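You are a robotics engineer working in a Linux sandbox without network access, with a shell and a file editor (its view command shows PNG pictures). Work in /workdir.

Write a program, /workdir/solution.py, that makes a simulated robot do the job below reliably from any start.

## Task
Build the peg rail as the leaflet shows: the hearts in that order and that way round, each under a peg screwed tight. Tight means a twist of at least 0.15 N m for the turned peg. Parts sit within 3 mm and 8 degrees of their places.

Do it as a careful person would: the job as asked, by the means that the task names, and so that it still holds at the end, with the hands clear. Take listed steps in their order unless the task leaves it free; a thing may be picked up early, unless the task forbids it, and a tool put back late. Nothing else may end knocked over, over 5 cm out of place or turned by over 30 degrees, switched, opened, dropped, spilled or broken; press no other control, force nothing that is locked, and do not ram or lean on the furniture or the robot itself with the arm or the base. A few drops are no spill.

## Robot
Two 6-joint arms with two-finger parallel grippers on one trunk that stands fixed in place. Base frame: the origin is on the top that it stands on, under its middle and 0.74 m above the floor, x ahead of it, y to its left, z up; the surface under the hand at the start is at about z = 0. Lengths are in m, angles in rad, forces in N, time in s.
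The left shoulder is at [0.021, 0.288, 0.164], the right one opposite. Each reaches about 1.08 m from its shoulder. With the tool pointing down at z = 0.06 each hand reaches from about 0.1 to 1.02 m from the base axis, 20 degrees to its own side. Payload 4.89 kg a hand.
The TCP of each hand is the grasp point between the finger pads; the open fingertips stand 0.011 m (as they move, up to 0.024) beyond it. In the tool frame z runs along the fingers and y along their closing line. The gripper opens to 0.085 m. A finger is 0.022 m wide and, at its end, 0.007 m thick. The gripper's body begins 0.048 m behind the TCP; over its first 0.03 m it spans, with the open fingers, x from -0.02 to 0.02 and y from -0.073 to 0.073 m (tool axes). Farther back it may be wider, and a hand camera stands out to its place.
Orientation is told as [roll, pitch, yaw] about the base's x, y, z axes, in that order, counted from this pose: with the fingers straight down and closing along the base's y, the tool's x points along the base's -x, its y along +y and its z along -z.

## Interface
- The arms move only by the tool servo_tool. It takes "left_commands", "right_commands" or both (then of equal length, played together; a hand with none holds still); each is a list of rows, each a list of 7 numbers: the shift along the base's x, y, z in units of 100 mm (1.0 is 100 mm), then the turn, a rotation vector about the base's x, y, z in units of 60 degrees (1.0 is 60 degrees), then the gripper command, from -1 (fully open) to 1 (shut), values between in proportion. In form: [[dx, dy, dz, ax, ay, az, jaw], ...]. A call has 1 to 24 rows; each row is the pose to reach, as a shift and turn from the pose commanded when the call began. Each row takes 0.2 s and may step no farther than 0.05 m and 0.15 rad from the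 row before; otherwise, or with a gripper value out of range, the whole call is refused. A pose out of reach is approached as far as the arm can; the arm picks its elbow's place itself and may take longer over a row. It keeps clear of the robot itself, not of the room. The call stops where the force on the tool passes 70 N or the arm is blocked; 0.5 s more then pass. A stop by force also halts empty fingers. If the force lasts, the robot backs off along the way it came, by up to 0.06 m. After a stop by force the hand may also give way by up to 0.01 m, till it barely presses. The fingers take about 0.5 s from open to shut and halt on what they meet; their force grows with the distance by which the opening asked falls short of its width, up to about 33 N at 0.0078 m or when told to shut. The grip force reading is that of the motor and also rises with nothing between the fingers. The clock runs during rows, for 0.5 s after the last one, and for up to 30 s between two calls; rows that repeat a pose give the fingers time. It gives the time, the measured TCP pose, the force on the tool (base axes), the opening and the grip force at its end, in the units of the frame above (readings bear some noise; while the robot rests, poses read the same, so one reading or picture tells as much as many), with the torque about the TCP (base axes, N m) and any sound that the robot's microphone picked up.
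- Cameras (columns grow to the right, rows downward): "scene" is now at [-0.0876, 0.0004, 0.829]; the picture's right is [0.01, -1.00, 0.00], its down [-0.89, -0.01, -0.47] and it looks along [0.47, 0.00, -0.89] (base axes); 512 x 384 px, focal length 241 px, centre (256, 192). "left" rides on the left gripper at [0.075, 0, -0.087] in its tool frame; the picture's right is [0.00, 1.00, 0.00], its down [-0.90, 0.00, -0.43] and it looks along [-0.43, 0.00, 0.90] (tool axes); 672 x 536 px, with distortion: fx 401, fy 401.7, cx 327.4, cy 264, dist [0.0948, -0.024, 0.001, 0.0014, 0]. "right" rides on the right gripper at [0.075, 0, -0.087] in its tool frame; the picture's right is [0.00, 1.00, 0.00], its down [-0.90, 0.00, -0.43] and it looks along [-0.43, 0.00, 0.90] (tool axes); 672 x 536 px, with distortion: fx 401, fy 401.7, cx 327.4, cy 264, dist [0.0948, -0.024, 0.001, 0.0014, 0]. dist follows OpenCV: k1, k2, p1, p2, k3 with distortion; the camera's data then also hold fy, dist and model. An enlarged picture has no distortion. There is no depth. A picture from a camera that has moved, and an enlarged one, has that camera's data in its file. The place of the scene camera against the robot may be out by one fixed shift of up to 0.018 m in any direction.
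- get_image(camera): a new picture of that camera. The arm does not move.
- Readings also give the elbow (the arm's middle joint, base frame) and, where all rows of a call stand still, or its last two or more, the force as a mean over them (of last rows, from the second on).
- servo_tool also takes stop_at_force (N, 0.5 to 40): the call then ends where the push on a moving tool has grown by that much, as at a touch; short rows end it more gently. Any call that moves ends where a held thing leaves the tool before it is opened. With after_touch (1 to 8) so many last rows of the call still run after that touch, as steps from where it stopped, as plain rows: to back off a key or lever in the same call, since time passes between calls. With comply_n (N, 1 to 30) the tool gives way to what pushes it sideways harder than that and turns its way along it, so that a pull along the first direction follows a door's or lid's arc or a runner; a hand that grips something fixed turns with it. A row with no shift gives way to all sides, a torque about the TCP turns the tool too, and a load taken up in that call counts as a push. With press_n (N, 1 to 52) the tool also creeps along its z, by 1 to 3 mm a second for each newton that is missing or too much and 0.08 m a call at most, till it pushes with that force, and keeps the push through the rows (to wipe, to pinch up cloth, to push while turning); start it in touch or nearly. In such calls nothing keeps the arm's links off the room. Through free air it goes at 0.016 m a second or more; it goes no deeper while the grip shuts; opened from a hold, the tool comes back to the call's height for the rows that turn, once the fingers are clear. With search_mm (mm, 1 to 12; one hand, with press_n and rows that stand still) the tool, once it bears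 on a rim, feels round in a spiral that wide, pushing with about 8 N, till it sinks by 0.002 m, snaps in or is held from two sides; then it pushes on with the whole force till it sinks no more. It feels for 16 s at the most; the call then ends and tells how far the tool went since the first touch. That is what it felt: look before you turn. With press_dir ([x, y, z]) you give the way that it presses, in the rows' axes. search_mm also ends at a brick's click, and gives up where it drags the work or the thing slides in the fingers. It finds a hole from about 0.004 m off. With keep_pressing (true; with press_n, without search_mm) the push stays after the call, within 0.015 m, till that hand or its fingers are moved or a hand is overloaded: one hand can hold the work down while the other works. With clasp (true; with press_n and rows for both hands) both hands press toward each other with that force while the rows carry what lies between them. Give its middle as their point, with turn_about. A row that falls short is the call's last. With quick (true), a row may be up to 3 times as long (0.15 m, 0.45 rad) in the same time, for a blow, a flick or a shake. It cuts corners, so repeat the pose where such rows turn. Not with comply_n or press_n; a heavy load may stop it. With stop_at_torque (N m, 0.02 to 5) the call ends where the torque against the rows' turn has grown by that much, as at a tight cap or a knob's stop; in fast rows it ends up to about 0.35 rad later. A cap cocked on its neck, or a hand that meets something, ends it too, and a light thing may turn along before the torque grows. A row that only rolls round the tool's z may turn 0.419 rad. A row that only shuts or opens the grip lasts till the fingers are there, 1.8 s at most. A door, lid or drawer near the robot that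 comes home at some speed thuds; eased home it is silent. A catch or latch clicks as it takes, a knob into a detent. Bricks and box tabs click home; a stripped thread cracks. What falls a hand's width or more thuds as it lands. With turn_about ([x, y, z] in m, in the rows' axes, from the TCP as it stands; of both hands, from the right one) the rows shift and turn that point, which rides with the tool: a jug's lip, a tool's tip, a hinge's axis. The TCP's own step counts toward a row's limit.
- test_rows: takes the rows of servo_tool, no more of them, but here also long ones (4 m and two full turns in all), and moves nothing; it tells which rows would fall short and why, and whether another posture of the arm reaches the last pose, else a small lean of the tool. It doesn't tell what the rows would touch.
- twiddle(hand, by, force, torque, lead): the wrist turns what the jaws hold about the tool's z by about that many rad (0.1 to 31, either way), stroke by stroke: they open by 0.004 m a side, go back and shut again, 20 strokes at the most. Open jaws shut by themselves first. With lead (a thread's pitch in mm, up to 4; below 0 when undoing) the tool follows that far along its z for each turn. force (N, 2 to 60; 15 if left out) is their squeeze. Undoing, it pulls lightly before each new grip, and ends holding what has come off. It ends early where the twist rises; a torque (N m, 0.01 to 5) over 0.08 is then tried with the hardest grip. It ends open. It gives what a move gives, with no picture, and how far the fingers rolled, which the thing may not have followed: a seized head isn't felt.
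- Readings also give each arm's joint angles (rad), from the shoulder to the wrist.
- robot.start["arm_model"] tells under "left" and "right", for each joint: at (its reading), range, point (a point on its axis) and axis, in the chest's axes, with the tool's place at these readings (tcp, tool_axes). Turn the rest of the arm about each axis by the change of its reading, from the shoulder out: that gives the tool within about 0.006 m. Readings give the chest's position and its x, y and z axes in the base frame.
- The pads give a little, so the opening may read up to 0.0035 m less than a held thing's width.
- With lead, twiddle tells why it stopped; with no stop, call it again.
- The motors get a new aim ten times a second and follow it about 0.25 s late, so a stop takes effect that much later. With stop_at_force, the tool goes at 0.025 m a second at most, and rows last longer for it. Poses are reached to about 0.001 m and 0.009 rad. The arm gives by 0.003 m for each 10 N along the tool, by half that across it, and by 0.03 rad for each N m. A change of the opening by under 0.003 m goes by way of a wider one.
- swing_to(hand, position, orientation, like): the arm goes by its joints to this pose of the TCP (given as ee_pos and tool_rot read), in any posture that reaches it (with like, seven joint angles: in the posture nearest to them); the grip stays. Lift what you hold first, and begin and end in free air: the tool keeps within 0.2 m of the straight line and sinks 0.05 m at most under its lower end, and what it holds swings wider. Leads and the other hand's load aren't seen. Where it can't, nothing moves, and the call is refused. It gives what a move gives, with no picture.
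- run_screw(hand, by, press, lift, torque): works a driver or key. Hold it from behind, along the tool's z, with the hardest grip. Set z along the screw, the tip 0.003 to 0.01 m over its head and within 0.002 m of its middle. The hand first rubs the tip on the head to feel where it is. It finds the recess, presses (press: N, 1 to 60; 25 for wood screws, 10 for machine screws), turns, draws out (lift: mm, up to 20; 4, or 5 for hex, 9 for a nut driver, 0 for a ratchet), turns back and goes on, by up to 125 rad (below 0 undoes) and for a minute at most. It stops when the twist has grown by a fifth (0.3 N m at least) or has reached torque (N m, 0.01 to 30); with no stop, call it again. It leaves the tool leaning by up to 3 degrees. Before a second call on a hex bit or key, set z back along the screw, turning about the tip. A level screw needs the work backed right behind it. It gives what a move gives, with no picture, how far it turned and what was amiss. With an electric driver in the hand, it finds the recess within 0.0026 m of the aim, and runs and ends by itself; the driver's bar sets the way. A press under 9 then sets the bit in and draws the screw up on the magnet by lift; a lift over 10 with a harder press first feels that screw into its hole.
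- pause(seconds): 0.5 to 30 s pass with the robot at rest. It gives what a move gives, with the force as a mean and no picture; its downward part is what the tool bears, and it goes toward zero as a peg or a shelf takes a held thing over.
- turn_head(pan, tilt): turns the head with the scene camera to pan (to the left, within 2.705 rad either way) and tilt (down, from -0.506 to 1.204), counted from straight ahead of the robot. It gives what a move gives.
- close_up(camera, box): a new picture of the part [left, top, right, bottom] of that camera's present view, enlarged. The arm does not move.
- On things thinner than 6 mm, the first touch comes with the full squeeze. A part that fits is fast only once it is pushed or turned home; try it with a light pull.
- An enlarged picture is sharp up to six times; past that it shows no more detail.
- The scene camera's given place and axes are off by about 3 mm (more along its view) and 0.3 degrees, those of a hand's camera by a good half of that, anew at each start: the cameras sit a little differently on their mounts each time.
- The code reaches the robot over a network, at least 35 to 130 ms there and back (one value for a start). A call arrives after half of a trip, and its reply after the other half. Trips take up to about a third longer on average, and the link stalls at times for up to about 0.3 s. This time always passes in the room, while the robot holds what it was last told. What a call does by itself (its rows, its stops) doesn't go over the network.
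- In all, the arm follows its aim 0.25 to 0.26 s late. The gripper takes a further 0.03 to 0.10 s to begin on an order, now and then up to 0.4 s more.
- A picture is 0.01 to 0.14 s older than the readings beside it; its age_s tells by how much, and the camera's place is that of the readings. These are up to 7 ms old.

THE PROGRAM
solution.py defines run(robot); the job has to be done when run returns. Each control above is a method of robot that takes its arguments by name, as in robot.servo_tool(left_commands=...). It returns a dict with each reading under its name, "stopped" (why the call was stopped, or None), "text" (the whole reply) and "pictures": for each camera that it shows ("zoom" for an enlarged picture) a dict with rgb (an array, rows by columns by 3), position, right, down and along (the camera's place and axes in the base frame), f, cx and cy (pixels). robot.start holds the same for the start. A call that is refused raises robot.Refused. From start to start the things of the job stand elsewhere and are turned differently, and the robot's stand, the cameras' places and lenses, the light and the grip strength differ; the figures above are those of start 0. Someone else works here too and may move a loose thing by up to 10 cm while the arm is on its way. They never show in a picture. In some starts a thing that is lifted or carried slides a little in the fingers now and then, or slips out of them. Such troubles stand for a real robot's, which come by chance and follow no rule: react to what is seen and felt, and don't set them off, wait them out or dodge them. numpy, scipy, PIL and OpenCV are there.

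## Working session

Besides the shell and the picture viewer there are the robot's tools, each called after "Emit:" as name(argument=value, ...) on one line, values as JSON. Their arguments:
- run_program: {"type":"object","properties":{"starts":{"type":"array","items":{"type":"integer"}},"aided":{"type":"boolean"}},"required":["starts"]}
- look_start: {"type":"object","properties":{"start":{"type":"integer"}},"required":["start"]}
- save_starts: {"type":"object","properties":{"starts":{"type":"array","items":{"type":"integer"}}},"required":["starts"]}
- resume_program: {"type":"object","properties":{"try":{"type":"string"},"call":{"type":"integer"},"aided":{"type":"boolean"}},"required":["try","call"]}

Start 0 reads:
t: 0.0
left_ee_pos: [0.5442, 0.1367, 0.2894]
left_tool_rot: [0.0, 0.0, 0.002]
left_ft_force: [-0.6, 0.8, 0.2]
left_wrist_torque: [-0.01, 0.0, 0.01]
left_grip_width: 0.0854
left_gripper_force: 0.0
left_joint angles: [0.288, 0.133, 0.0, 1.576, 1.709, 1.571, 0.29]
left_elbow: [0.1124, 0.3933, 0.5832]
right_ee_pos: [0.5906, -0.3443, 0.34]
right_tool_rot: [0.0, 0.0, 0.0]
right_ft_force: [-0.7, -1.0, 0.8]
right_wrist_torque: [-0.05, -0.03, 0.01]
right_grip_width: 0.0854
right_gripper_force: 0.0
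right_joint angles: [-0.112, 0.063, 0.0, 1.524, 1.587, 1.571, -0.112]
right_elbow: [0.0898, -0.4192, 0.5853]
chest position: [-0.0001, -0.0001, 0.1642]
chest axes: [[1.0, 0.0004, 0.0], [-0.0004, 1.0, 0.0], [0.0, 0.0, 1.0]]
head pan, tilt: [0.005, 1.087]
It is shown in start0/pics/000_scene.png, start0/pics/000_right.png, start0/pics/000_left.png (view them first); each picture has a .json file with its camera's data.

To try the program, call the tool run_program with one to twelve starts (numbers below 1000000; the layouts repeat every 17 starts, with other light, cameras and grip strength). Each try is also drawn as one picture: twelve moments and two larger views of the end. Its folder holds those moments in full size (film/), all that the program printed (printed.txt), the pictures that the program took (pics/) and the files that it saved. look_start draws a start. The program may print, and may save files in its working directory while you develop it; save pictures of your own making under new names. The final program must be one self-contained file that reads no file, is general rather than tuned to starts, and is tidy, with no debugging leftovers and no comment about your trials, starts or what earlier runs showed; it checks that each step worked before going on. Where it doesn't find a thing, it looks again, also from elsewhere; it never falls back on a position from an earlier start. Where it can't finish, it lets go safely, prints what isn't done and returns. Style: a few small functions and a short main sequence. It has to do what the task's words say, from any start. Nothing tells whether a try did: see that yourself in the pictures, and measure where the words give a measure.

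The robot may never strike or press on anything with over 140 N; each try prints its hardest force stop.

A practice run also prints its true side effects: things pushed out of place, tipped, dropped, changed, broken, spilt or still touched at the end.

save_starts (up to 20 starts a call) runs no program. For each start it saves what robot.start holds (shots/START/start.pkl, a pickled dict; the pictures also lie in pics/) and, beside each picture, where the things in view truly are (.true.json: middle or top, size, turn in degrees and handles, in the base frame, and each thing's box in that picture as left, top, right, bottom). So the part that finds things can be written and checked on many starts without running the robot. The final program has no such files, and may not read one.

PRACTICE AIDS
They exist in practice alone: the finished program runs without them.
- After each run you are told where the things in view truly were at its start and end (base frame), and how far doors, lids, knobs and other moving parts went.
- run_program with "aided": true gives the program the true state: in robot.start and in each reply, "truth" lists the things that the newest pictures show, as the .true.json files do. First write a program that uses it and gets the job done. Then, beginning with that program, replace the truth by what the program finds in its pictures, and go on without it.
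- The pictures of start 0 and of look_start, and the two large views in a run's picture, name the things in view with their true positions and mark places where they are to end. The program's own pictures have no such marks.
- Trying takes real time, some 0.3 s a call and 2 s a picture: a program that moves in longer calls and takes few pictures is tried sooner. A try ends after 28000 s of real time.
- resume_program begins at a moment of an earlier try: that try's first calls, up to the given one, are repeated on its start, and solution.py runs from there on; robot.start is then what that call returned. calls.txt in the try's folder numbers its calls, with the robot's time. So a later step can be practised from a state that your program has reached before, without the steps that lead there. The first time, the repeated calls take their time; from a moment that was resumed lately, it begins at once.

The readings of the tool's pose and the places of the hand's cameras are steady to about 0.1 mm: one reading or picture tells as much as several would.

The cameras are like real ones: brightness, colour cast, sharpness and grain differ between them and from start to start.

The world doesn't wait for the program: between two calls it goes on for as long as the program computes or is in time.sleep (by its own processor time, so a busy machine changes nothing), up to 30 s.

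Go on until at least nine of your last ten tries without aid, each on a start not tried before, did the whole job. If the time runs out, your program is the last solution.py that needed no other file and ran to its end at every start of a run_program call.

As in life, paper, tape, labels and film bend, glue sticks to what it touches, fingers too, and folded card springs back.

```bash
cd /workdir; ls -laR . | head -50; cat start0/pics/*.json; nproc; python3 -V
```

```text
.:
total 16
drwxr-xr-x  4 agent agent 4096 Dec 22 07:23 .
drwxr-xr-x 22 root  root  4096 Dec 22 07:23 ..
drwxr-xr-x  2 agent agent 4096 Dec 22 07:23 pics
drwxr-xr-x  3 agent agent 4096 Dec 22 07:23 start0

./pics:
total 8
drwxr-xr-x 2 agent agent 4096 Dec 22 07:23 .
drwxr-xr-x 4 agent agent 4096 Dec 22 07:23 ..

./start0:
total 12
drwxr-xr-x 3 agent agent 4096 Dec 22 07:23 .
drwxr-xr-x 4 agent agent 4096 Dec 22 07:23 ..
drwxr-xr-x 2 agent agent 4096 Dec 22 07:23 pics

./start0/pics:
total 1120
drwxr-xr-x 2 agent agent   4096 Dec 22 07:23 .
drwxr-xr-x 3 agent agent   4096 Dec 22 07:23 ..
-rw-r--r-- 1 agent agent    271 Jan  1  1970 000_left.json
-rw-r--r-- 1 agent agent 402029 Jan  1  1970 000_left.png
-rw-r--r-- 1 agent agent    271 Jan  1  1970 000_right.json
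-rw-r--r-- 1 agent agent 411380 Jan  1  1970 000_right.png
-rw-r--r-- 1 agent agent    194 Jan  1  1970 000_scene.json
-rw-r--r-- 1 agent agent 304168 Jan  1  1970 000_scene.png
{"position": [0.4686, 0.1365, 0.3766], "right": [-0.0011, 1.0, -0.0002], "down": [0.9028, 0.001, 0.4301], "along": [0.4301, 0.0003, -0.9028], "f": 401.0, "cx": 327.4, "cy": 264.0, "fy": 401.7, "dist": [0.0948, -0.024, 0.001, 0.0014, 0], "model": "radial", "age_s": 0.029}{"position": [0.5157, -0.3448, 0.4271], "right": [-0.0008, 1.0, 0.0001], "down": [0.9029, 0.0007, 0.4299], "along": [0.4299, 0.0004, -0.9029], "f": 401.0, "cx": 327.4, "cy": 264.0, "fy": 401.7, "dist": [0.0948, -0.024, 0.001, 0.0014, 0], "model": "radial", "age_s": 0.03}{"position": [-0.0876, 0.0004, 0.829], "right": [0.0064, -1.0, 0.0], "down": [-0.8851, -0.0057, -0.4653], "along": [0.4653, 0.003, -0.8852], "f": 240.6, "cx": 256.0, "cy": 192.0, "age_s": 0.032}2
Python 3.13.15
```

View /workdir/start0/pics/000_scene.png

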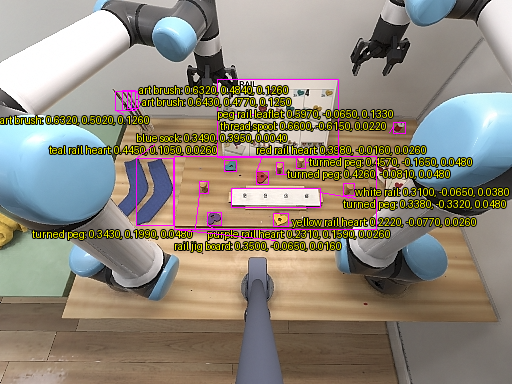

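View /workdir/start0/pics/000_right.png

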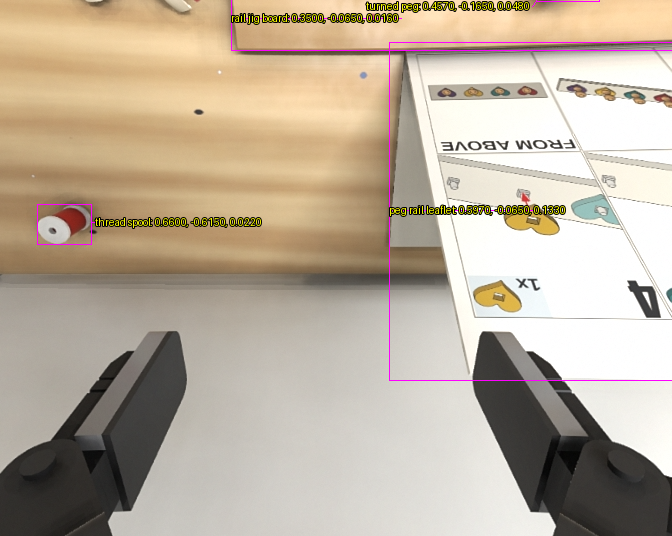

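View /workdir/start0/pics/000_left.png

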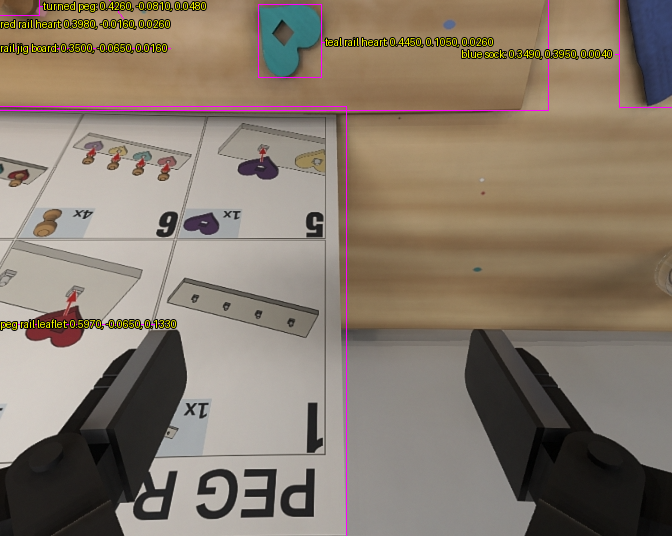

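Emit:
save_starts(starts=[0,1,2,3,4,5,6,7,8,9,10,11,12,13,14,15,16])

```text
shots/0: start.pkl, pics/000_scene.true.json, pics/000_right.true.json, pics/000_left.true.json
shots/1: start.pkl, pics/000_scene.true.json, pics/000_right.true.json, pics/000_left.true.json
shots/2: start.pkl, pics/000_scene.true.json, pics/000_right.true.json, pics/000_left.true.json
shots/3: start.pkl, pics/000_scene.true.json, pics/000_right.true.json, pics/000_left.true.json
shots/4: start.pkl, pics/000_scene.true.json, pics/000_right.true.json, pics/000_left.true.json
shots/5: start.pkl, pics/000_scene.true.json, pics/000_right.true.json, pics/000_left.true.json
shots/6: start.pkl, pics/000_scene.true.json, pics/000_right.true.json, pics/000_left.true.json
shots/7: start.pkl, pics/000_scene.true.json, pics/000_right.true.json, pics/000_left.true.json
shots/8: start.pkl, pics/000_scene.true.json, pics/000_right.true.json, pics/000_left.true.json
shots/9: start.pkl, pics/000_scene.true.json, pics/000_right.true.json, pics/000_left.true.json
shots/10: start.pkl, pics/000_scene.true.json, pics/000_right.true.json, pics/000_left.true.json
shots/11: start.pkl, pics/000_scene.true.json, pics/000_right.true.json, pics/000_left.true.json
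shots/12: start.pkl, pics/000_scene.true.json, pics/000_right.true.json, pics/000_left.true.json
shots/13: start.pkl, pics/000_scene.true.json, pics/000_right.true.json, pics/000_left.true.json
shots/14: start.pkl, pics/000_scene.true.json, pics/000_right.true.json, pics/000_left.true.json
shots/15: start.pkl, pics/000_scene.true.json, pics/000_right.true.json, pics/000_left.true.json
shots/16: start.pkl, pics/000_scene.true.json, pics/000_right.true.json, pics/000_left.true.json
```

```bash
cd /workdir; ls -R shots | head -30
```

```text
shots:
0
1
10
11
12
13
14
15
16
2
3
4
5
6
7
8
9

shots/0:
pics
start.pkl

shots/0/pics:
000_left.json
000_left.png
000_left.true.json
000_right.json
000_right.png
000_right.true.json
```

```bash
cd /workdir; cat shots/0/pics/000_scene.true.json; echo; python3 -c "
import pickle
s=pickle.load(open('shots/0/start.pkl','rb'))
for k,v in s.items():
    if k=='pictures':
        for c,p in v.items(): print(c,{a:(b if a!='rgb' else b.shape) for a,b in p.items()})
    else: print(k,':',v)
"
```

```text
{"time_s": 0.0, "things": [{"name": "red rail heart", "centre": [0.398, -0.016, 0.026], "size": [0.052, 0.044, 0.01], "yaw": 5.0, "tilt": 0, "foot_top_z": [0.021, 0.031], "box": [256, 171, 268, 184]}, {"name": "teal rail heart", "centre": [0.445, 0.105, 0.026], "size": [0.052, 0.044, 0.01], "yaw": -42.0, "tilt": 0, "foot_top_z": [0.021, 0.031], "box": [224, 160, 236, 171]}, {"name": "yellow rail heart", "centre": [0.222, -0.077, 0.026], "size": [0.052, 0.044, 0.01], "yaw": -110.0, "tilt": 0, "foot_top_z": [0.021, 0.031], "box": [273, 213, 288, 226]}, {"name": "purple rail heart", "centre": [0.231, 0.159, 0.026], "size": [0.052, 0.044, 0.01], "yaw": 118.0, "tilt": 0, "foot_top_z": [0.021, 0.031], "box": [207, 212, 221, 225]}, {"name": "turned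 peg", "centre": [0.343, 0.199, 0.048], "size": [0.027, 0.027, 0.054], "yaw": 159.0, "tilt": 0, "foot_top_z": [0.021, 0.075], "box": [199, 181, 208, 193]}, {"name": "turned peg", "centre": [0.426, -0.081, 0.048], "size": [0.027, 0.027, 0.054], "yaw": 132.0, "tilt": 0, "foot_top_z": [0.021, 0.075], "box": [276, 162, 283, 174]}, {"name": "turned peg", "centre": [0.457, -0.165, 0.048], "size": [0.027, 0.027, 0.054], "yaw": -139.0, "tilt": 0, "foot_top_z": [0.021, 0.075], "box": [296, 156, 305, 168]}, {"name": "turned peg", "centre": [0.338, -0.332, 0.048], "size": [0.027, 0.027, 0.054], "yaw": 175.0, "tilt": 0, "foot_top_z": [0.021, 0.075], "box": [343, 183, 354, 195]}, {"name": "peg rail leaflet", "centre": [0.597, -0.065, 0.133], "size": [0.42, 0.193, 0.265], "yaw": -90.0, "tilt": 0, "foot_top_z": [0.0, 0.265], "box": [217, 79, 338, 157]}, {"name": "art brush", "centre": [0.643, 0.477, 0.125], "size": [0.225, 0.009, 0.01], "yaw": -155.0, "tilt": 95, "foot_top_z": [0.013, 0.236], "box": [127, 91, 138, 108]}, {"name": "art brush", "centre": [0.632, 0.484, 0.126], "size": [0.225, 0.009, 0.01], "yaw": -152.0, "tilt": 90, "foot_top_z": [0.014, 0.239], "box": [122, 90, 135, 110]}, {"name": "rail jig board", "centre": [0.35, -0.065, 0.016], "size": [0.72, 0.3, 0.031], "yaw": -90.0, "tilt": 0, "foot_top_z": [0.0, 0.031], "box": [174, 156, 376, 229]}, {"name": "white rail", "centre": [0.31, -0.065, 0.038], "size": [0.32, 0.072, 0.034], "yaw": -90.0, "tilt": 0, "foot_top_z": [0.021, 0.056], "box": [231, 188, 320, 207]}, {"name": "art brush", "centre": [0.632, 0.502, 0.126], "size": [0.225, 0.009, 0.01], "yaw": 159.0, "tilt": 87, "foot_top_z": [0.014, 0.239], "box": [115, 91, 131, 110]}, {"name": "thread spool", "centre": [0.66, -0.615, 0.022], "size": [0.028, 0.028, 0.043], "yaw":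 90.0, "tilt": 0, "foot_top_z": [0.0, 0.043], "box": [393, 122, 405, 133]}, {"name": "blue sock", "centre": [0.349, 0.395, 0.004], "corners": [[0.209, 0.436, 0.005], [0.221, 0.39, 0.006], [0.501, 0.402, 0.006], [0.474, 0.452, 0.007]], "top_z": 0.012, "own_corners": [[0.208, 0.433, 0.005], [0.341, 0.33, 0.005], [0.501, 0.402, 0.006], [0.474, 0.452, 0.007]], "lies_open": 1.0, "neck": [0.321, 0.4, 0.001], "box": [136, 158, 173, 225]}]}
stopped : None
text : t: 0.0
left_ee_pos: [0.5442, 0.1367, 0.2894]
left_tool_rot: [0.0, 0.0, 0.002]
left_ft_force: [-0.6, 0.8, 0.2]
left_wrist_torque: [-0.01, 0.0, 0.01]
left_grip_width: 0.0854
left_gripper_force: 0.0
left_joint angles: [0.288, 0.133, 0.0, 1.576, 1.709, 1.571, 0.29]
left_elbow: [0.1124, 0.3933, 0.5832]
right_ee_pos: [0.5906, -0.3443, 0.34]
right_tool_rot: [0.0, 0.0, 0.0]
right_ft_force: [-0.7, -1.0, 0.8]
right_wrist_torque: [-0.05, -0.03, 0.01]
right_grip_width: 0.0854
right_gripper_force: 0.0
right_joint angles: [-0.112, 0.063, 0.0, 1.524, 1.587, 1.571, -0.112]
right_elbow: [0.0898, -0.4192, 0.5853]
chest position: [-0.0001, -0.0001, 0.1642]
chest axes: [[1.0, 0.0004, 0.0], [-0.0004, 1.0, 0.0], [0.0, 0.0, 1.0]]
head pan, tilt: [0.005, 1.087]
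t : 0.0
left_ee_pos : [0.5442, 0.1367, 0.2894]
left_tool_rot : [0.0, 0.0, 0.002]
left_ft_force : [-0.6, 0.8, 0.2]
left_wrist_torque : [-0.01, 0.0, 0.01]
left_grip_width : 0.0854
left_gripper_force : 0.0
left_joint angles : [0.288, 0.133, 0.0, 1.576, 1.709, 1.571, 0.29]
left_elbow : [0.1124, 0.3933, 0.5832]
right_ee_pos : [0.5906, -0.3443, 0.34]
right_tool_rot : [0.0, 0.0, 0.0]
right_ft_force : [-0.7, -1.0, 0.8]
right_wrist_torque : [-0.05, -0.03, 0.01]
right_grip_width : 0.0854
right_gripper_force : 0.0
right_joint angles : [-0.112, 0.063, 0.0, 1.524, 1.587, 1.571, -0.112]
right_elbow : [0.0898, -0.4192, 0.5853]
chest position : [-0.0001, -0.0001, 0.1642]
chest axes : [[1.0, 0.0004, 0.0], [-0.0004, 1.0, 0.0], [0.0, 0.0, 1.0]]
head pan, tilt : [0.005, 1.087]
scene {'position': array([-8.76e-02,  4.00e-04,  8.29e-01]), 'right': array([ 0.0064, -1.    ,  0.    ]), 'down': array([-0.8851, -0.0057, -0.4653]), 'along': array([ 0.4653,  0.003 , -0.8852]), 'f': 240.6, 'cx': 256.0, 'cy': 192.0, 'age_s': 0.032, 'rgb': (384, 512, 3)}
right {'position': array([ 0.5157, -0.3448,  0.4271]), 'right': array([-8.e-04,  1.e+00,  1.e-04]), 'down': array([9.029e-01, 7.000e-04, 4.299e-01]), 'along': array([ 4.299e-01,  4.000e-04, -9.029e-01]), 'f': 401.0, 'cx': 327.4, 'cy': 264.0, 'fy': 401.7, 'dist': array([ 0.0948, -0.024 ,  0.001 ,  0.0014,  0.    ]), 'model': 'radial', 'age_s': 0.03, 'rgb': (536, 672, 3)}
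left {'position': array([0.4686, 0.1365, 0.3766]), 'right': array([-1.1e-03,  1.0e+00, -2.0e-04]), 'down': array([0.9028, 0.001 , 0.4301]), 'along': array([ 4.301e-01,  3.000e-04, -9.028e-01]), 'f': 401.0, 'cx': 327.4, 'cy': 264.0, 'fy': 401.7, 'dist': array([ 0.0948, -0.024 ,  0.001 ,  0.0014,  0.    ]), 'model': 'radial', 'age_s': 0.029, 'rgb': (536, 672, 3)}
arm_model : {'left': {'at': [0.28833, 0.13334, 0.0, 1.57551, 1.7092, 1.57045, 0.28903], 'range': [[-2.96706, 2.96706], [-1.65806, 1.95477], [0.0, 0.0], [0.03491, 2.86234], [-1.15192, 4.76475], [-2.96706, 2.96706], [-3.05433, 3.05433]], 'point': [[0.06, 0.42, 0.0], [0.0208, 0.2877, 0.0], [0.0208, 0.2877, 0.0], [0.1122, 0.3972, 0.4213], [0.4844, 0.2868, 0.3673], [0.4483, 0.1651, 0.3673], [0.5442, 0.1366, 0.2674]], 'axis': [[0.0, 0.0, -1.0], [0.2844, 0.9587, 0.0], [0.0, 0.0, 0.0], [0.2844, 0.9587, 0.0], [-0.2844, -0.9587, 0.0], [0.9587, -0.2844, 0.0003], [-0.0002, 0.0003, 1.0]], 'slides': [False, False, False, False, False, False, False], 'tcp': [0.5442, 0.1365, 0.1253], 'tool_axes': [[-1.0, -0.0006, -0.0002], [-0.0006, 1.0, -0.0003], [0.0002, -0.0003, -1.0]]}, 'right': {'at': [-0.11188, 0.06301, 0.0, 1.52332, 1.58633, 1.5708, -0.11222], 'range': [[-2.96706, 2.96706], [-1.65806, 1.95477], [0.0, 0.0], [0.03491, 2.86234], [-1.15192, 4.76475], [-2.96706, 2.96706], [-3.05433, 3.05433]], 'point': [[0.06, -0.42, 0.0], [0.0754, -0.2829, 0.0], [0.0754, -0.2829, 0.0], [0.0874, -0.416, 0.4242], [0.4769, -0.4598, 0.4181], [0.4911, -0.3336, 0.4181], [0.5904, -0.3448, 0.3181]], 'axis': [[0.0, 0.0, 1.0], [0.1117, 0.9937, 0.0], [0.0, 0.0, 0.0], [0.1117, 0.9937, 0.0], [-0.1117, -0.9937, 0.0], [-0.9937, 0.1117, 0.0], [0.0, -0.0001, -1.0]], 'slides': [False, False, False, False, False, False, False], 'tcp': [0.5904, -0.3448, 0.1761],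 'tool_axes': [[-1.0, -0.0003, 0.0], [-0.0003, 1.0, -0.0001], [0.0, -0.0001, -1.0]]}}
```

```bash
cd /workdir; python3 -c "
from PIL import Image
W=Image.new('RGB',(512*3,384*3))
for i in range(9):
    W.paste(Image.open(f'shots/{i}/pics/000_scene.png'),(512*(i%3),384*(i//3)))
W.save('m1.png')
W=Image.new('RGB',(512*3,384*3))
for i in range(9,17):
    W.paste(Image.open(f'shots/{i}/pics/000_scene.png'),(512*((i-9)%3),384*((i-9)//3)))
W.save('m2.png')
"
```

```text
(no output)
```

View /workdir/m1.png

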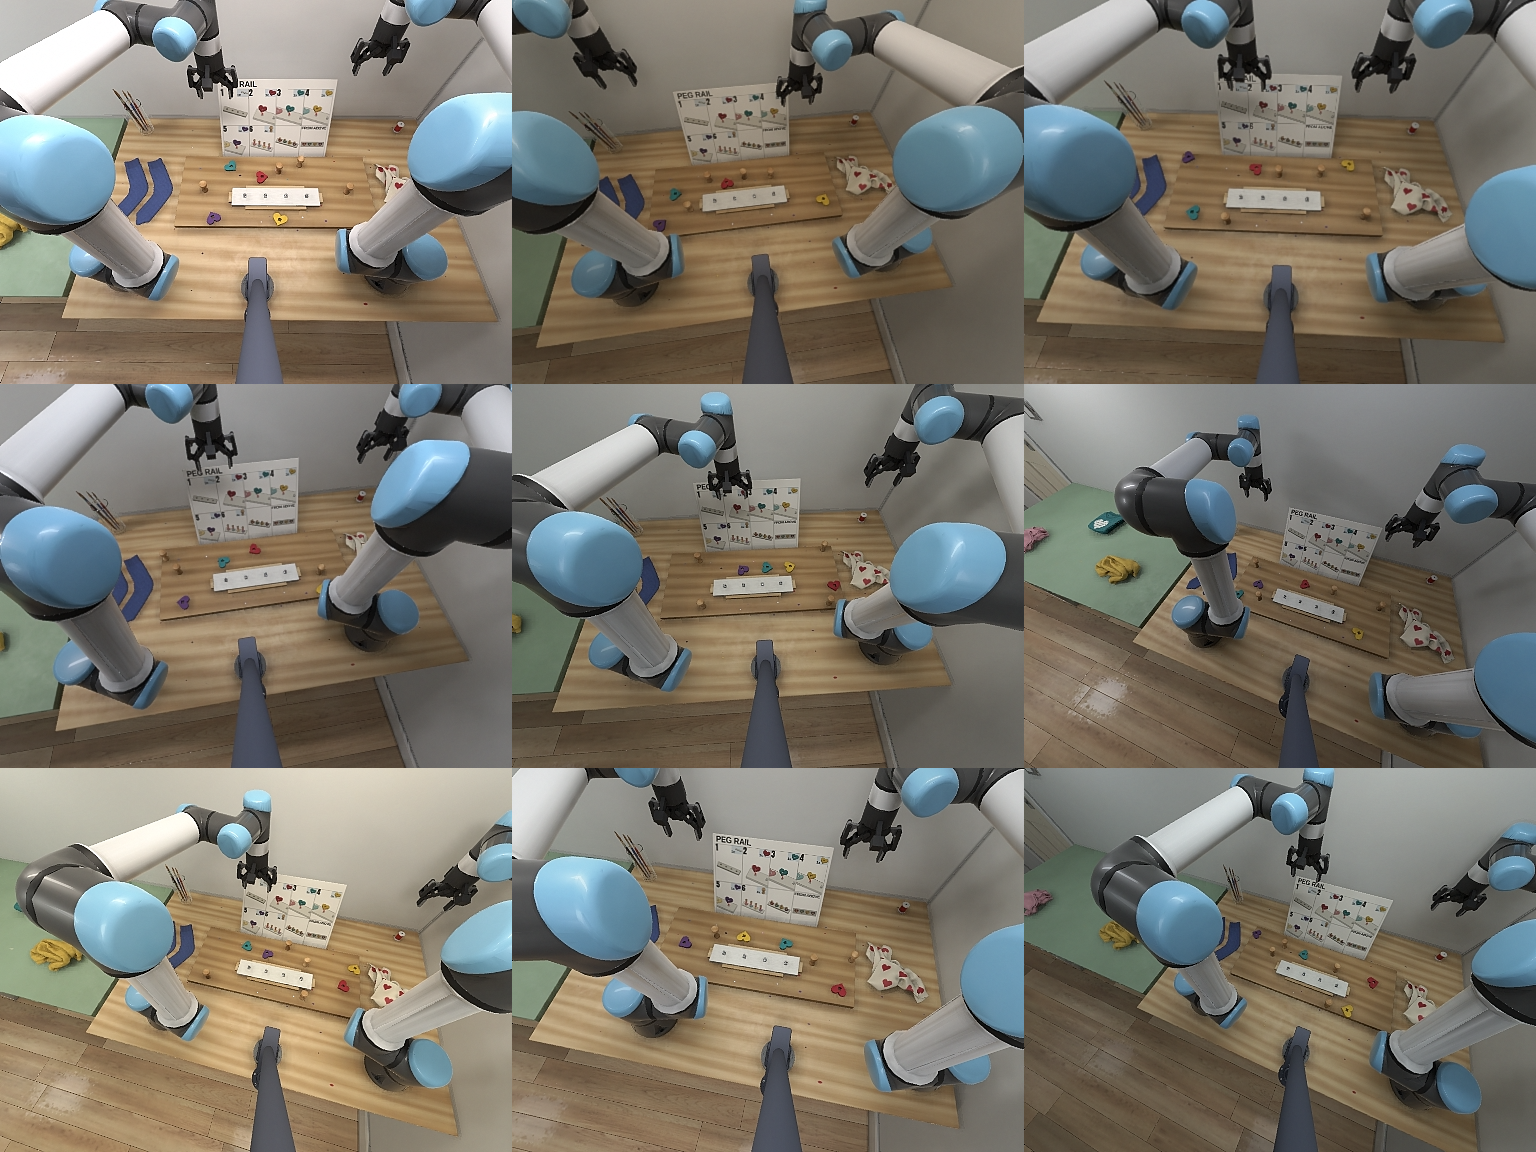

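View /workdir/m2.png

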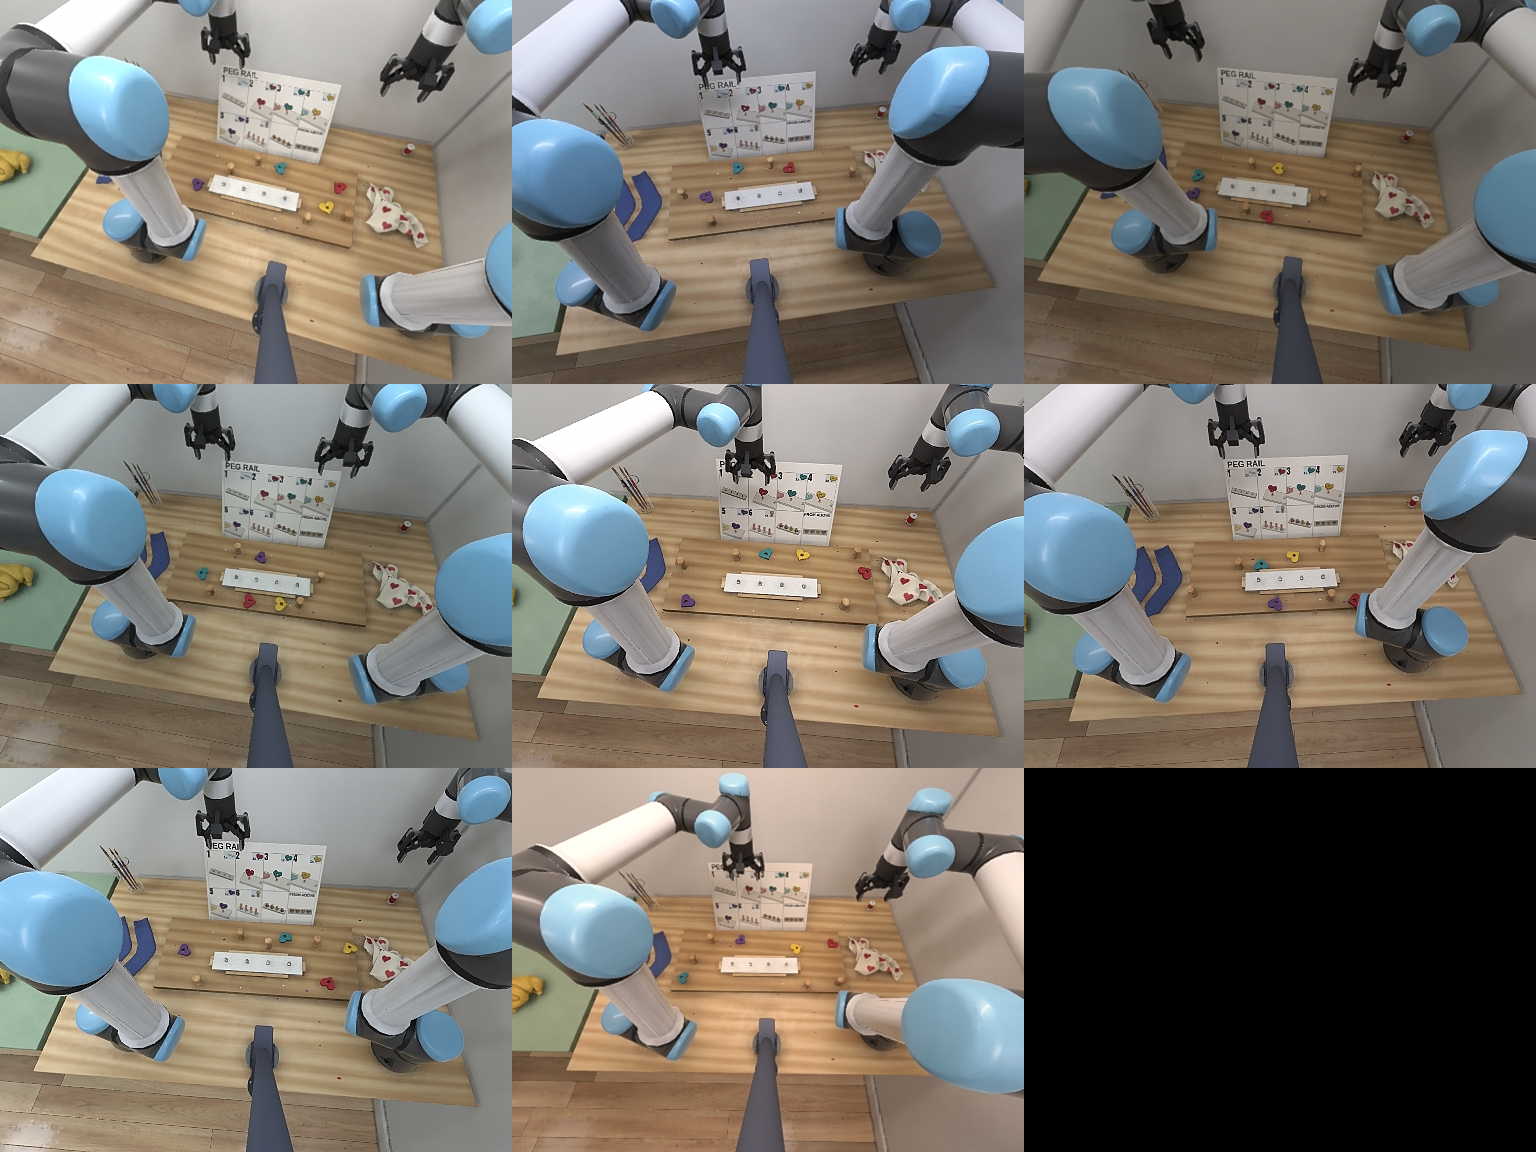

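```bash
cd /workdir; python3 -c "
import json,pickle,numpy as np
for i in range(17):
    T={}
    s=pickle.load(open(f'shots/{i}/start.pkl','rb'))
    th=[]
    for c in ['scene','left','right']:
        for t in json.load(open(f'shots/{i}/pics/000_{c}.true.json'))['things']:
            k=(t['name'],tuple(t.get('centre',())))
            if k not in T: T[k]=t
    print('start',i,'L',s['left_ee_pos'],s['left_tool_rot'],'R',s['right_ee_pos'],s['right_tool_rot'],s['head pan, tilt'],s['pictures']['scene']['position'],s['pictures']['scene']['f'],s['pictures']['left']['f'], 'Lbase',s['arm_model']['left']['point'][0])
    for k,t in T.items():
        if any(w in k[0] for w in ['rail','peg']): print('   ',t['name'],t['centre'],t['size'],t['yaw'],end=';')
    print()
"
cat > solution.py <<'E'
def run(robot):
    print(robot.start['text'])
    robot.close_up(camera='scene', box=[217,79,340,165])
    robot.close_up(camera='scene', box=[275,118,339,166])
    robot.close_up(camera='scene', box=[220,118,284,166])
    robot.close_up(camera='scene', box=[275,85,339,133])
    robot.close_up(camera='scene', box=[220,150,330,232])
    robot.close_up(camera='scene', box=[170,100,380,258])
E
```

```text
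start 0 L [0.5442, 0.1367, 0.2894] [0.0, 0.0, 0.002] R [0.5906, -0.3443, 0.34] [0.0, 0.0, 0.0] [0.005, 1.087] [-8.76e-02  4.00e-04  8.29e-01] 240.6 401.0 Lbase [0.06, 0.42, 0.0]
    red rail heart [0.398, -0.016, 0.026] [0.052, 0.044, 0.01] 5.0;    teal rail heart [0.445, 0.105, 0.026] [0.052, 0.044, 0.01] -42.0;    yellow rail heart [0.222, -0.077, 0.026] [0.052, 0.044, 0.01] -110.0;    purple rail heart [0.231, 0.159, 0.026] [0.052, 0.044, 0.01] 118.0;    turned peg [0.343, 0.199, 0.048] [0.027, 0.027, 0.054] 159.0;    turned peg [0.426, -0.081, 0.048] [0.027, 0.027, 0.054] 132.0;    turned peg [0.457, -0.165, 0.048] [0.027, 0.027, 0.054] -139.0;    turned peg [0.338, -0.332, 0.048] [0.027, 0.027, 0.054] 175.0;    peg rail leaflet [0.597, -0.065, 0.133] [0.42, 0.193, 0.265] -90.0;    rail jig board [0.35, -0.065, 0.016] [0.72, 0.3, 0.031] -90.0;    white rail [0.31, -0.065, 0.038] [0.32, 0.072, 0.034] -90.0;
start 1 L [0.5902, 0.3724, 0.3558] [0.0, 0.0, 0.0] R [0.5297, -0.1845, 0.2762] [0.0, 0.0, 0.0] [-0.122, 1.077] [-0.0874 -0.0089  0.8298] 228.2 401.0 Lbase [0.06, 0.42, 0.0]
    red rail heart [0.392, 0.101, 0.026] [0.052, 0.044, 0.01] 102.0;    teal rail heart [0.366, 0.301, 0.026] [0.052, 0.044, 0.01] -2.0;    yellow rail heart [0.271, -0.266, 0.026] [0.052, 0.044, 0.01] 56.0;    purple rail heart [0.247, 0.348, 0.026] [0.052, 0.044, 0.01] 40.0;    turned peg [0.295, 0.242, 0.048] [0.027, 0.027, 0.054] 39.0;    turned peg [0.414, 0.17, 0.048] [0.027, 0.027, 0.054] -33.0;    turned peg [0.412, 0.029, 0.048] [0.027, 0.027, 0.054] -55.0;    turned peg [0.402, -0.078, 0.048] [0.027, 0.027, 0.054] -12.0;    peg rail leaflet [0.597, 0.035, 0.133] [0.42, 0.193, 0.265] -90.0;    rail jig board [0.35, 0.035, 0.016] [0.72, 0.3, 0.031] -90.0;    white rail [0.31, 0.035, 0.038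] [0.32, 0.072, 0.034] -90.0;
start 2 L [0.5478, 0.1216, 0.2981] [0.0, 0.0, 0.0] R [0.5082, -0.2378, 0.3384] [0.0, 0.0, 0.0] [0.038, 1.073] [-0.0866  0.0028  0.8301] 257.7 401.0 Lbase [0.06, 0.42, 0.0]
    red rail heart [0.439, 0.105, 0.026] [0.052, 0.044, 0.01] 43.0;    teal rail heart [0.254, 0.307, 0.026] [0.052, 0.044, 0.01] 177.0;    yellow rail heart [0.469, -0.237, 0.026] [0.052, 0.044, 0.01] 46.0;    purple rail heart [0.478, 0.364, 0.026] [0.052, 0.044, 0.01] -10.0;    turned peg [0.228, 0.185, 0.048] [0.027, 0.027, 0.054] -127.0;    turned peg [0.415, 0.022, 0.048] [0.027, 0.027, 0.054] 119.0;    turned peg [0.262, -0.267, 0.048] [0.027, 0.027, 0.054] 138.0;    turned peg [0.423, -0.127, 0.048] [0.027, 0.027, 0.054] -9.0;    peg rail leaflet [0.597, 0.035, 0.133] [0.42, 0.193, 0.265] -90.0;    rail jig board [0.35, 0.035, 0.016] [0.72, 0.3, 0.031] -90.0;    white rail [0.31, 0.035, 0.038] [0.32, 0.072, 0.034] -90.0;
start 3 L [0.5605, 0.0263, 0.3353] [0.0, 0.0, 0.0] R [0.5611, -0.5067, 0.3026] [0.0, 0.0, 0.0] [-0.152, 1.093] [-0.089  -0.0109  0.8286] 233.8 401.0 Lbase [0.06, 0.42, 0.0]
    red rail heart [0.438, -0.075, 0.026] [0.052, 0.044, 0.01] -151.0;    teal rail heart [0.403, 0.055, 0.026] [0.052, 0.044, 0.01] 137.0;    yellow rail heart [0.229, -0.306, 0.026] [0.052, 0.044, 0.01] 78.0;    purple rail heart [0.251, 0.212, 0.026] [0.052, 0.044, 0.01] 172.0;    turned peg [0.451, 0.276, 0.048] [0.027, 0.027, 0.054] -98.0;    turned peg [0.381, 0.224, 0.048] [0.027, 0.027, 0.054] 114.0;    turned peg [0.298, -0.31, 0.048] [0.027, 0.027, 0.054] 17.0;    peg rail leaflet [0.597, -0.065, 0.133] [0.42, 0.193, 0.265] -90.0;    rail jig board [0.35, -0.065, 0.016] [0.72, 0.3, 0.031] -90.0;    white rail [0.31, -0.065, 0.038] [0.32, 0.072, 0.034] -90.0;
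start 4 L [0.554, 0.0879, 0.2777] [0.0, 0.0, 0.0] R [0.5009, -0.4125, 0.35] [-0.002, 0.0, 0.002] [-0.059, 1.056] [-0.0852 -0.0045  0.8312] 219.2 401.0 Lbase [0.06, 0.42, 0.0]
    red rail heart [0.291, -0.296, 0.026] [0.052, 0.044, 0.01] -84.0;    teal rail heart [0.396, -0.028, 0.026] [0.052, 0.044, 0.01] -11.0;    yellow rail heart [0.396, -0.126, 0.026] [0.052, 0.044, 0.01] 12.0;    purple rail heart [0.394, 0.079, 0.026] [0.052, 0.044, 0.01] 124.0;    turned peg [0.237, 0.232, 0.048] [0.027, 0.027, 0.054] -53.0;    turned peg [0.451, 0.264, 0.048] [0.027, 0.027, 0.054] 12.0;    turned peg [0.479, -0.283, 0.048] [0.027, 0.027, 0.054] -152.0;    turned peg [0.221, -0.26, 0.048] [0.027, 0.027, 0.054] -153.0;    peg rail leaflet [0.597, 0.035, 0.133] [0.42, 0.193, 0.265] -90.0;    rail jig board [0.35, 0.035, 0.016] [0.72, 0.3, 0.031] -90.0;    white rail [0.31, 0.035, 0.038] [0.32, 0.072, 0.034] -90.0;
start 5 L [0.6359, 0.4032, 0.2954] [0.0, 0.0, 0.0] R [0.5164, -0.2195, 0.3306] [0.0, 0.0, 0.0] [0.339, 0.97] [-0.083   0.0272  0.8381] 191.8 401.0 Lbase [0.06, 0.42, 0.0]
    red rail heart [0.415, 0.075, 0.026] [0.052, 0.044, 0.01] -7.0;    teal rail heart [0.255, 0.361, 0.026] [0.052, 0.044, 0.01] -60.0;    yellow rail heart [0.259, -0.199, 0.026] [0.052, 0.044, 0.01] 37.0;    purple rail heart [0.344, 0.293, 0.026] [0.052, 0.044, 0.01] 86.0;    turned peg [0.271, 0.259, 0.048] [0.027, 0.027, 0.054] -177.0;    turned peg [0.442, 0.348, 0.048] [0.027, 0.027, 0.054] -102.0;    turned peg [0.417, -0.059, 0.048] [0.027, 0.027, 0.054] -31.0;    turned peg [0.406, -0.274, 0.048] [0.027, 0.027, 0.054] -142.0;    peg rail leaflet [0.597, 0.035, 0.133] [0.42, 0.193, 0.265] -90.0;    rail jig board [0.35, 0.035, 0.016] [0.72, 0.3, 0.031] -90.0;
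start 6 L [0.5351, 0.1687, 0.2796] [0.0, 0.0, 0.002] R [0.5971, -0.4781, 0.277] [0.0, 0.0, 0.0] [0.237, 1.045] [-0.0863  0.0177  0.8321] 204.7 401.0 Lbase [0.06, 0.42, 0.0]
    red rail heart [0.324, -0.251, 0.026] [0.052, 0.044, 0.01] -152.0;    teal rail heart [0.424, 0.191, 0.026] [0.052, 0.044, 0.01] -154.0;    yellow rail heart [0.422, -0.301, 0.026] [0.052, 0.044, 0.01] 68.0;    purple rail heart [0.408, 0.088, 0.026] [0.052, 0.044, 0.01] 124.0;    turned peg [0.236, 0.31, 0.048] [0.027, 0.027, 0.054] 146.0;    turned peg [0.461, 0.002, 0.048] [0.027, 0.027, 0.054] 69.0;    turned peg [0.392, -0.089, 0.048] [0.027, 0.027, 0.054] 177.0;    turned peg [0.238, -0.095, 0.048] [0.027, 0.027, 0.054] 23.0;    peg rail leaflet [0.597, 0.035, 0.133] [0.42, 0.193, 0.265] -90.0;    rail jig board [0.35, 0.035, 0.016] [0.72, 0.3, 0.031] -90.0;    white rail [0.31, 0.035, 0.038] [0.32, 0.072, 0.034] -90.0;
start 7 L [0.5311, 0.3842, 0.3399] [0.0, 0.0, 0.0] R [0.5415, -0.1466, 0.3322] [0.0, 0.0, 0.0] [0.178, 1.087] [-0.0887  0.0128  0.8291] 248.0 401.0 Lbase [0.06, 0.42, 0.0]
    red rail heart [0.253, -0.172, 0.026] [0.052, 0.044, 0.01] 73.0;    teal rail heart [0.401, 0.038, 0.026] [0.052, 0.044, 0.01] 124.0;    yellow rail heart [0.403, 0.196, 0.026] [0.052, 0.044, 0.01] 90.0;    purple rail heart [0.333, 0.41, 0.026] [0.052, 0.044, 0.01] -138.0;    turned peg [0.389, 0.3, 0.048] [0.027, 0.027, 0.054] 174.0;    turned peg [0.375, -0.21, 0.048] [0.027, 0.027, 0.054] 42.0;    turned peg [0.338, -0.071, 0.048] [0.027, 0.027, 0.054] 94.0;    peg rail leaflet [0.597, 0.135, 0.133] [0.42, 0.193, 0.265] -90.0;
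start 8 L [0.5331, 0.1751, 0.3623] [0.0, 0.0, 0.0] R [0.6723, -0.373, 0.2645] [-0.002, 0.0, 0.002] [0.384, 1.045] [-0.0897  0.0284  0.8321] 193.5 401.0 Lbase [0.06, 0.42, 0.0]
    red rail heart [0.393, -0.229, 0.026] [0.052, 0.044, 0.01] 25.0;    teal rail heart [0.416, 0.11, 0.026] [0.052, 0.044, 0.01] -162.0;    yellow rail heart [0.225, -0.143, 0.026] [0.052, 0.044, 0.01] 175.0;    purple rail heart [0.446, 0.376, 0.026] [0.052, 0.044, 0.01] 176.0;    turned peg [0.365, 0.248, 0.048] [0.027, 0.027, 0.054] 120.0;    turned peg [0.43, 0.211, 0.048] [0.027, 0.027, 0.054] -79.0;    turned peg [0.392, -0.056, 0.048] [0.027, 0.027, 0.054] -60.0;    turned peg [0.217, -0.063, 0.048] [0.027, 0.027, 0.054] 80.0;    peg rail leaflet [0.597, 0.035, 0.133] [0.42, 0.193, 0.265] -90.0;    rail jig board [0.35, 0.035, 0.016] [0.72, 0.3, 0.031] -90.0;    white rail [0.31, 0.035, 0.038] [0.32, 0.072, 0.034] -90.0;
start 9 L [0.5943, 0.2943, 0.3181] [0.0, 0.0, 0.0] R [0.5187, -0.2133, 0.3678] [0.0, 0.0, 0.0] [0.257, 1.087] [-0.09    0.0183  0.829 ] 245.8 401.0 Lbase [0.06, 0.42, 0.0]
    red rail heart [0.414, -0.16, 0.026] [0.052, 0.044, 0.01] 144.0;    teal rail heart [0.441, 0.068, 0.026] [0.052, 0.044, 0.01] 176.0;    yellow rail heart [0.318, -0.129, 0.026] [0.052, 0.044, 0.01] -63.0;    purple rail heart [0.295, 0.343, 0.026] [0.052, 0.044, 0.01] 32.0;    turned peg [0.377, 0.24, 0.048] [0.027, 0.027, 0.054] 68.0;    turned peg [0.442, 0.153, 0.048] [0.027, 0.027, 0.054] -177.0;    turned peg [0.253, -0.065, 0.048] [0.027, 0.027, 0.054] -116.0;    turned peg [0.297, -0.192, 0.048] [0.027, 0.027, 0.054] 68.0;    peg rail leaflet [0.597, 0.135, 0.133] [0.42, 0.193, 0.265] -90.0;    rail jig board [0.35, 0.135, 0.016] [0.72, 0.3, 0.031] -90.0;    white rail [0.31, 0.135, 0.038] [0.32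, 0.072, 0.034] -90.0;
start 10 L [0.5593, 0.0432, 0.3291] [0.0, 0.0, 0.0] R [0.6038, -0.4416, 0.2816] [0.0, 0.0, 0.0] [-0.136, 1.073] [-0.0872 -0.01    0.83  ] 245.8 401.0 Lbase [0.06, 0.42, 0.0]
    red rail heart [0.419, -0.161, 0.026] [0.052, 0.044, 0.01] -49.0;    teal rail heart [0.45, 0.037, 0.026] [0.052, 0.044, 0.01] -6.0;    purple rail heart [0.342, 0.158, 0.026] [0.052, 0.044, 0.01] 58.0;    turned peg [0.354, 0.241, 0.048] [0.027, 0.027, 0.054] -49.0;    turned peg [0.236, 0.141, 0.048] [0.027, 0.027, 0.054] 140.0;    turned peg [0.443, -0.088, 0.048] [0.027, 0.027, 0.054] 163.0;    turned peg [0.362, -0.382, 0.048] [0.027, 0.027, 0.054] -134.0;    peg rail leaflet [0.597, -0.065, 0.133] [0.42, 0.193, 0.265] -90.0;    rail jig board [0.35, -0.065, 0.016] [0.72, 0.3, 0.031] -90.0;    white rail [0.31, -0.065, 0.038] [0.32, 0.072, 0.034] -90.0;
start 11 L [0.5631, 0.4023, 0.3581] [0.0, 0.0, 0.0] R [0.5375, -0.161, 0.3143] [0.0, 0.0, 0.0] [0.147, 1.087] [-0.0885  0.0106  0.829 ] 243.3 401.0 Lbase [0.06, 0.42, 0.0]
    red rail heart [0.223, 0.103, 0.026] [0.052, 0.044, 0.01] 60.0;    teal rail heart [0.346, 0.389, 0.026] [0.052, 0.044, 0.01] 1.0;    yellow rail heart [0.419, 0.1, 0.026] [0.052, 0.044, 0.01] -172.0;    purple rail heart [0.266, 0.383, 0.026] [0.052, 0.044, 0.01] -52.0;    turned peg [0.415, 0.194, 0.048] [0.027, 0.027, 0.054] -107.0;    turned peg [0.229, 0.178, 0.048] [0.027, 0.027, 0.054] -52.0;    turned peg [0.438, -0.199, 0.048] [0.027, 0.027, 0.054] -148.0;    turned peg [0.317, -0.078, 0.048] [0.027, 0.027, 0.054] 31.0;    peg rail leaflet [0.597, 0.135, 0.133] [0.42, 0.193, 0.265] -90.0;
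start 12 L [0.5792, 0.2506, 0.3298] [0.0, 0.0, 0.0] R [0.5447, -0.134, 0.3428] [0.0, 0.0, 0.0] [0.143, 1.087] [-0.0885  0.0104  0.829 ] 240.3 401.0 Lbase [0.06, 0.42, 0.0]
    red rail heart [0.228, 0.084, 0.026] [0.052, 0.044, 0.01] -1.0;    teal rail heart [0.315, 0.283, 0.026] [0.052, 0.044, 0.01] 177.0;    yellow rail heart [0.233, -0.028, 0.026] [0.052, 0.044, 0.01] 3.0;    purple rail heart [0.416, 0.073, 0.026] [0.052, 0.044, 0.01] -164.0;    turned peg [0.432, 0.163, 0.048] [0.027, 0.027, 0.054] 91.0;    turned peg [0.244, 0.229, 0.048] [0.027, 0.027, 0.054] -114.0;    turned peg [0.351, -0.158, 0.048] [0.027, 0.027, 0.054] 146.0;    turned peg [0.24, -0.089, 0.048] [0.027, 0.027, 0.054] 156.0;    peg rail leaflet [0.597, 0.035, 0.133] [0.42, 0.193, 0.265] -90.0;    rail jig board [0.35, 0.035, 0.016] [0.72, 0.3, 0.031] -90.0;    white rail [0.31, 0.035, 0.038] [0.32, 0.072, 0.034] -90.0;
start 13 L [0.5492, 0.1141, 0.2722] [0.0, 0.0, 0.002] R [0.5443, -0.3565, 0.2845] [0.0, 0.0, 0.0] [0.075, 1.073] [-0.0867  0.0054  0.83  ] 255.8 401.0 Lbase [0.06, 0.42, 0.0]
    red rail heart [0.391, -0.301, 0.026] [0.052, 0.044, 0.01] 35.0;    teal rail heart [0.439, 0.062, 0.026] [0.052, 0.044, 0.01] -62.0;    yellow rail heart [0.444, -0.071, 0.026] [0.052, 0.044, 0.01] -116.0;    purple rail heart [0.228, 0.315, 0.026] [0.052, 0.044, 0.01] -126.0;    turned peg [0.368, 0.356, 0.048] [0.027, 0.027, 0.054] 154.0;    turned peg [0.417, 0.168, 0.048] [0.027, 0.027, 0.054] -31.0;    turned peg [0.252, -0.21, 0.048] [0.027, 0.027, 0.054] 74.0;    turned peg [0.458, -0.268, 0.048] [0.027, 0.027, 0.054] -169.0;    peg rail leaflet [0.597, 0.035, 0.133] [0.42, 0.193, 0.265] -90.0;    rail jig board [0.35, 0.035, 0.016] [0.72, 0.3, 0.031] -90.0;    white rail [0.31, 0.035, 0.038] [0.32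, 0.072, 0.034] -90.0;
start 14 L [0.5561, 0.075, 0.3537] [0.0, 0.0, 0.0] R [0.6116, -0.4845, 0.2951] [0.0, 0.0, 0.0] [-0.052, 1.08] [-0.0871 -0.0038  0.8295] 253.9 401.0 Lbase [0.06, 0.42, 0.0]
    red rail heart [0.221, -0.273, 0.026] [0.052, 0.044, 0.01] -177.0;    teal rail heart [0.382, 0.038, 0.026] [0.052, 0.044, 0.01] 86.0;    yellow rail heart [0.412, -0.085, 0.026] [0.052, 0.044, 0.01] 35.0;    purple rail heart [0.227, -0.009, 0.026] [0.052, 0.044, 0.01] 64.0;    turned peg [0.276, 0.272, 0.048] [0.027, 0.027, 0.054] -165.0;    turned peg [0.376, 0.115, 0.048] [0.027, 0.027, 0.054] -86.0;    turned peg [0.438, -0.19, 0.048] [0.027, 0.027, 0.054] -115.0;    turned peg [0.237, -0.193, 0.048] [0.027, 0.027, 0.054] 138.0;    peg rail leaflet [0.597, -0.065, 0.133] [0.42, 0.193, 0.265] -90.0;    rail jig board [0.35, -0.065, 0.016] [0.72, 0.3, 0.031] -90.0;    white rail [0.31, -0.065, 0.038] [0.32, 0.072, 0.034] -90.0;
start 15 L [0.5414, 0.1471, 0.3333] [0.0, 0.0, 0.0] R [0.5753, -0.4371, 0.2891] [0.0, 0.0, 0.0] [0.072, 1.094] [-0.0884  0.0051  0.8286] 243.7 401.0 Lbase [0.06, 0.42, 0.0]
    red rail heart [0.256, -0.216, 0.026] [0.052, 0.044, 0.01] 61.0;    teal rail heart [0.433, -0.061, 0.026] [0.052, 0.044, 0.01] 114.0;    yellow rail heart [0.403, -0.303, 0.026] [0.052, 0.044, 0.01] 110.0;    purple rail heart [0.346, 0.314, 0.026] [0.052, 0.044, 0.01] -146.0;    turned peg [0.223, 0.234, 0.048] [0.027, 0.027, 0.054] 39.0;    turned peg [0.421, 0.105, 0.048] [0.027, 0.027, 0.054] 135.0;    turned peg [0.387, 0.0, 0.048] [0.027, 0.027, 0.054] 167.0;    turned peg [0.408, -0.177, 0.048] [0.027, 0.027, 0.054] 30.0;    peg rail leaflet [0.597, 0.035, 0.133] [0.42, 0.193, 0.265] -90.0;    rail jig board [0.35, 0.035, 0.016] [0.72, 0.3, 0.031] -90.0;    white rail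 [0.31, 0.035, 0.038] [0.32, 0.072, 0.034] -90.0;
start 16 L [0.5538, 0.0892, 0.2779] [0.0, 0.0, 0.0] R [0.4368, -0.3518, 0.2977] [0.0, 0.0, 0.0] [0.014, 1.077] [-0.0867  0.001   0.8298] 208.0 401.0 Lbase [0.06, 0.42, 0.0]
    red rail heart [0.423, -0.285, 0.026] [0.052, 0.044, 0.01] -134.0;    teal rail heart [0.252, 0.354, 0.026] [0.052, 0.044, 0.01] 174.0;    yellow rail heart [0.4, -0.127, 0.026] [0.052, 0.044, 0.01] 26.0;    purple rail heart [0.438, 0.122, 0.026] [0.052, 0.044, 0.01] -33.0;    turned peg [0.43, 0.252, 0.048] [0.027, 0.027, 0.054] -166.0;    turned peg [0.33, 0.313, 0.048] [0.027, 0.027, 0.054] 138.0;    turned peg [0.236, -0.284, 0.048] [0.027, 0.027, 0.054] -177.0;    turned peg [0.224, -0.157, 0.048] [0.027, 0.027, 0.054] 2.0;    peg rail leaflet [0.597, 0.035, 0.133] [0.42, 0.193, 0.265] -90.0;    rail jig board [0.35, 0.035, 0.016] [0.72, 0.3, 0.031] -90.0;    white rail [0.31, 0.035, 0.038] [0.32, 0.072, 0.034] -90.0;
```

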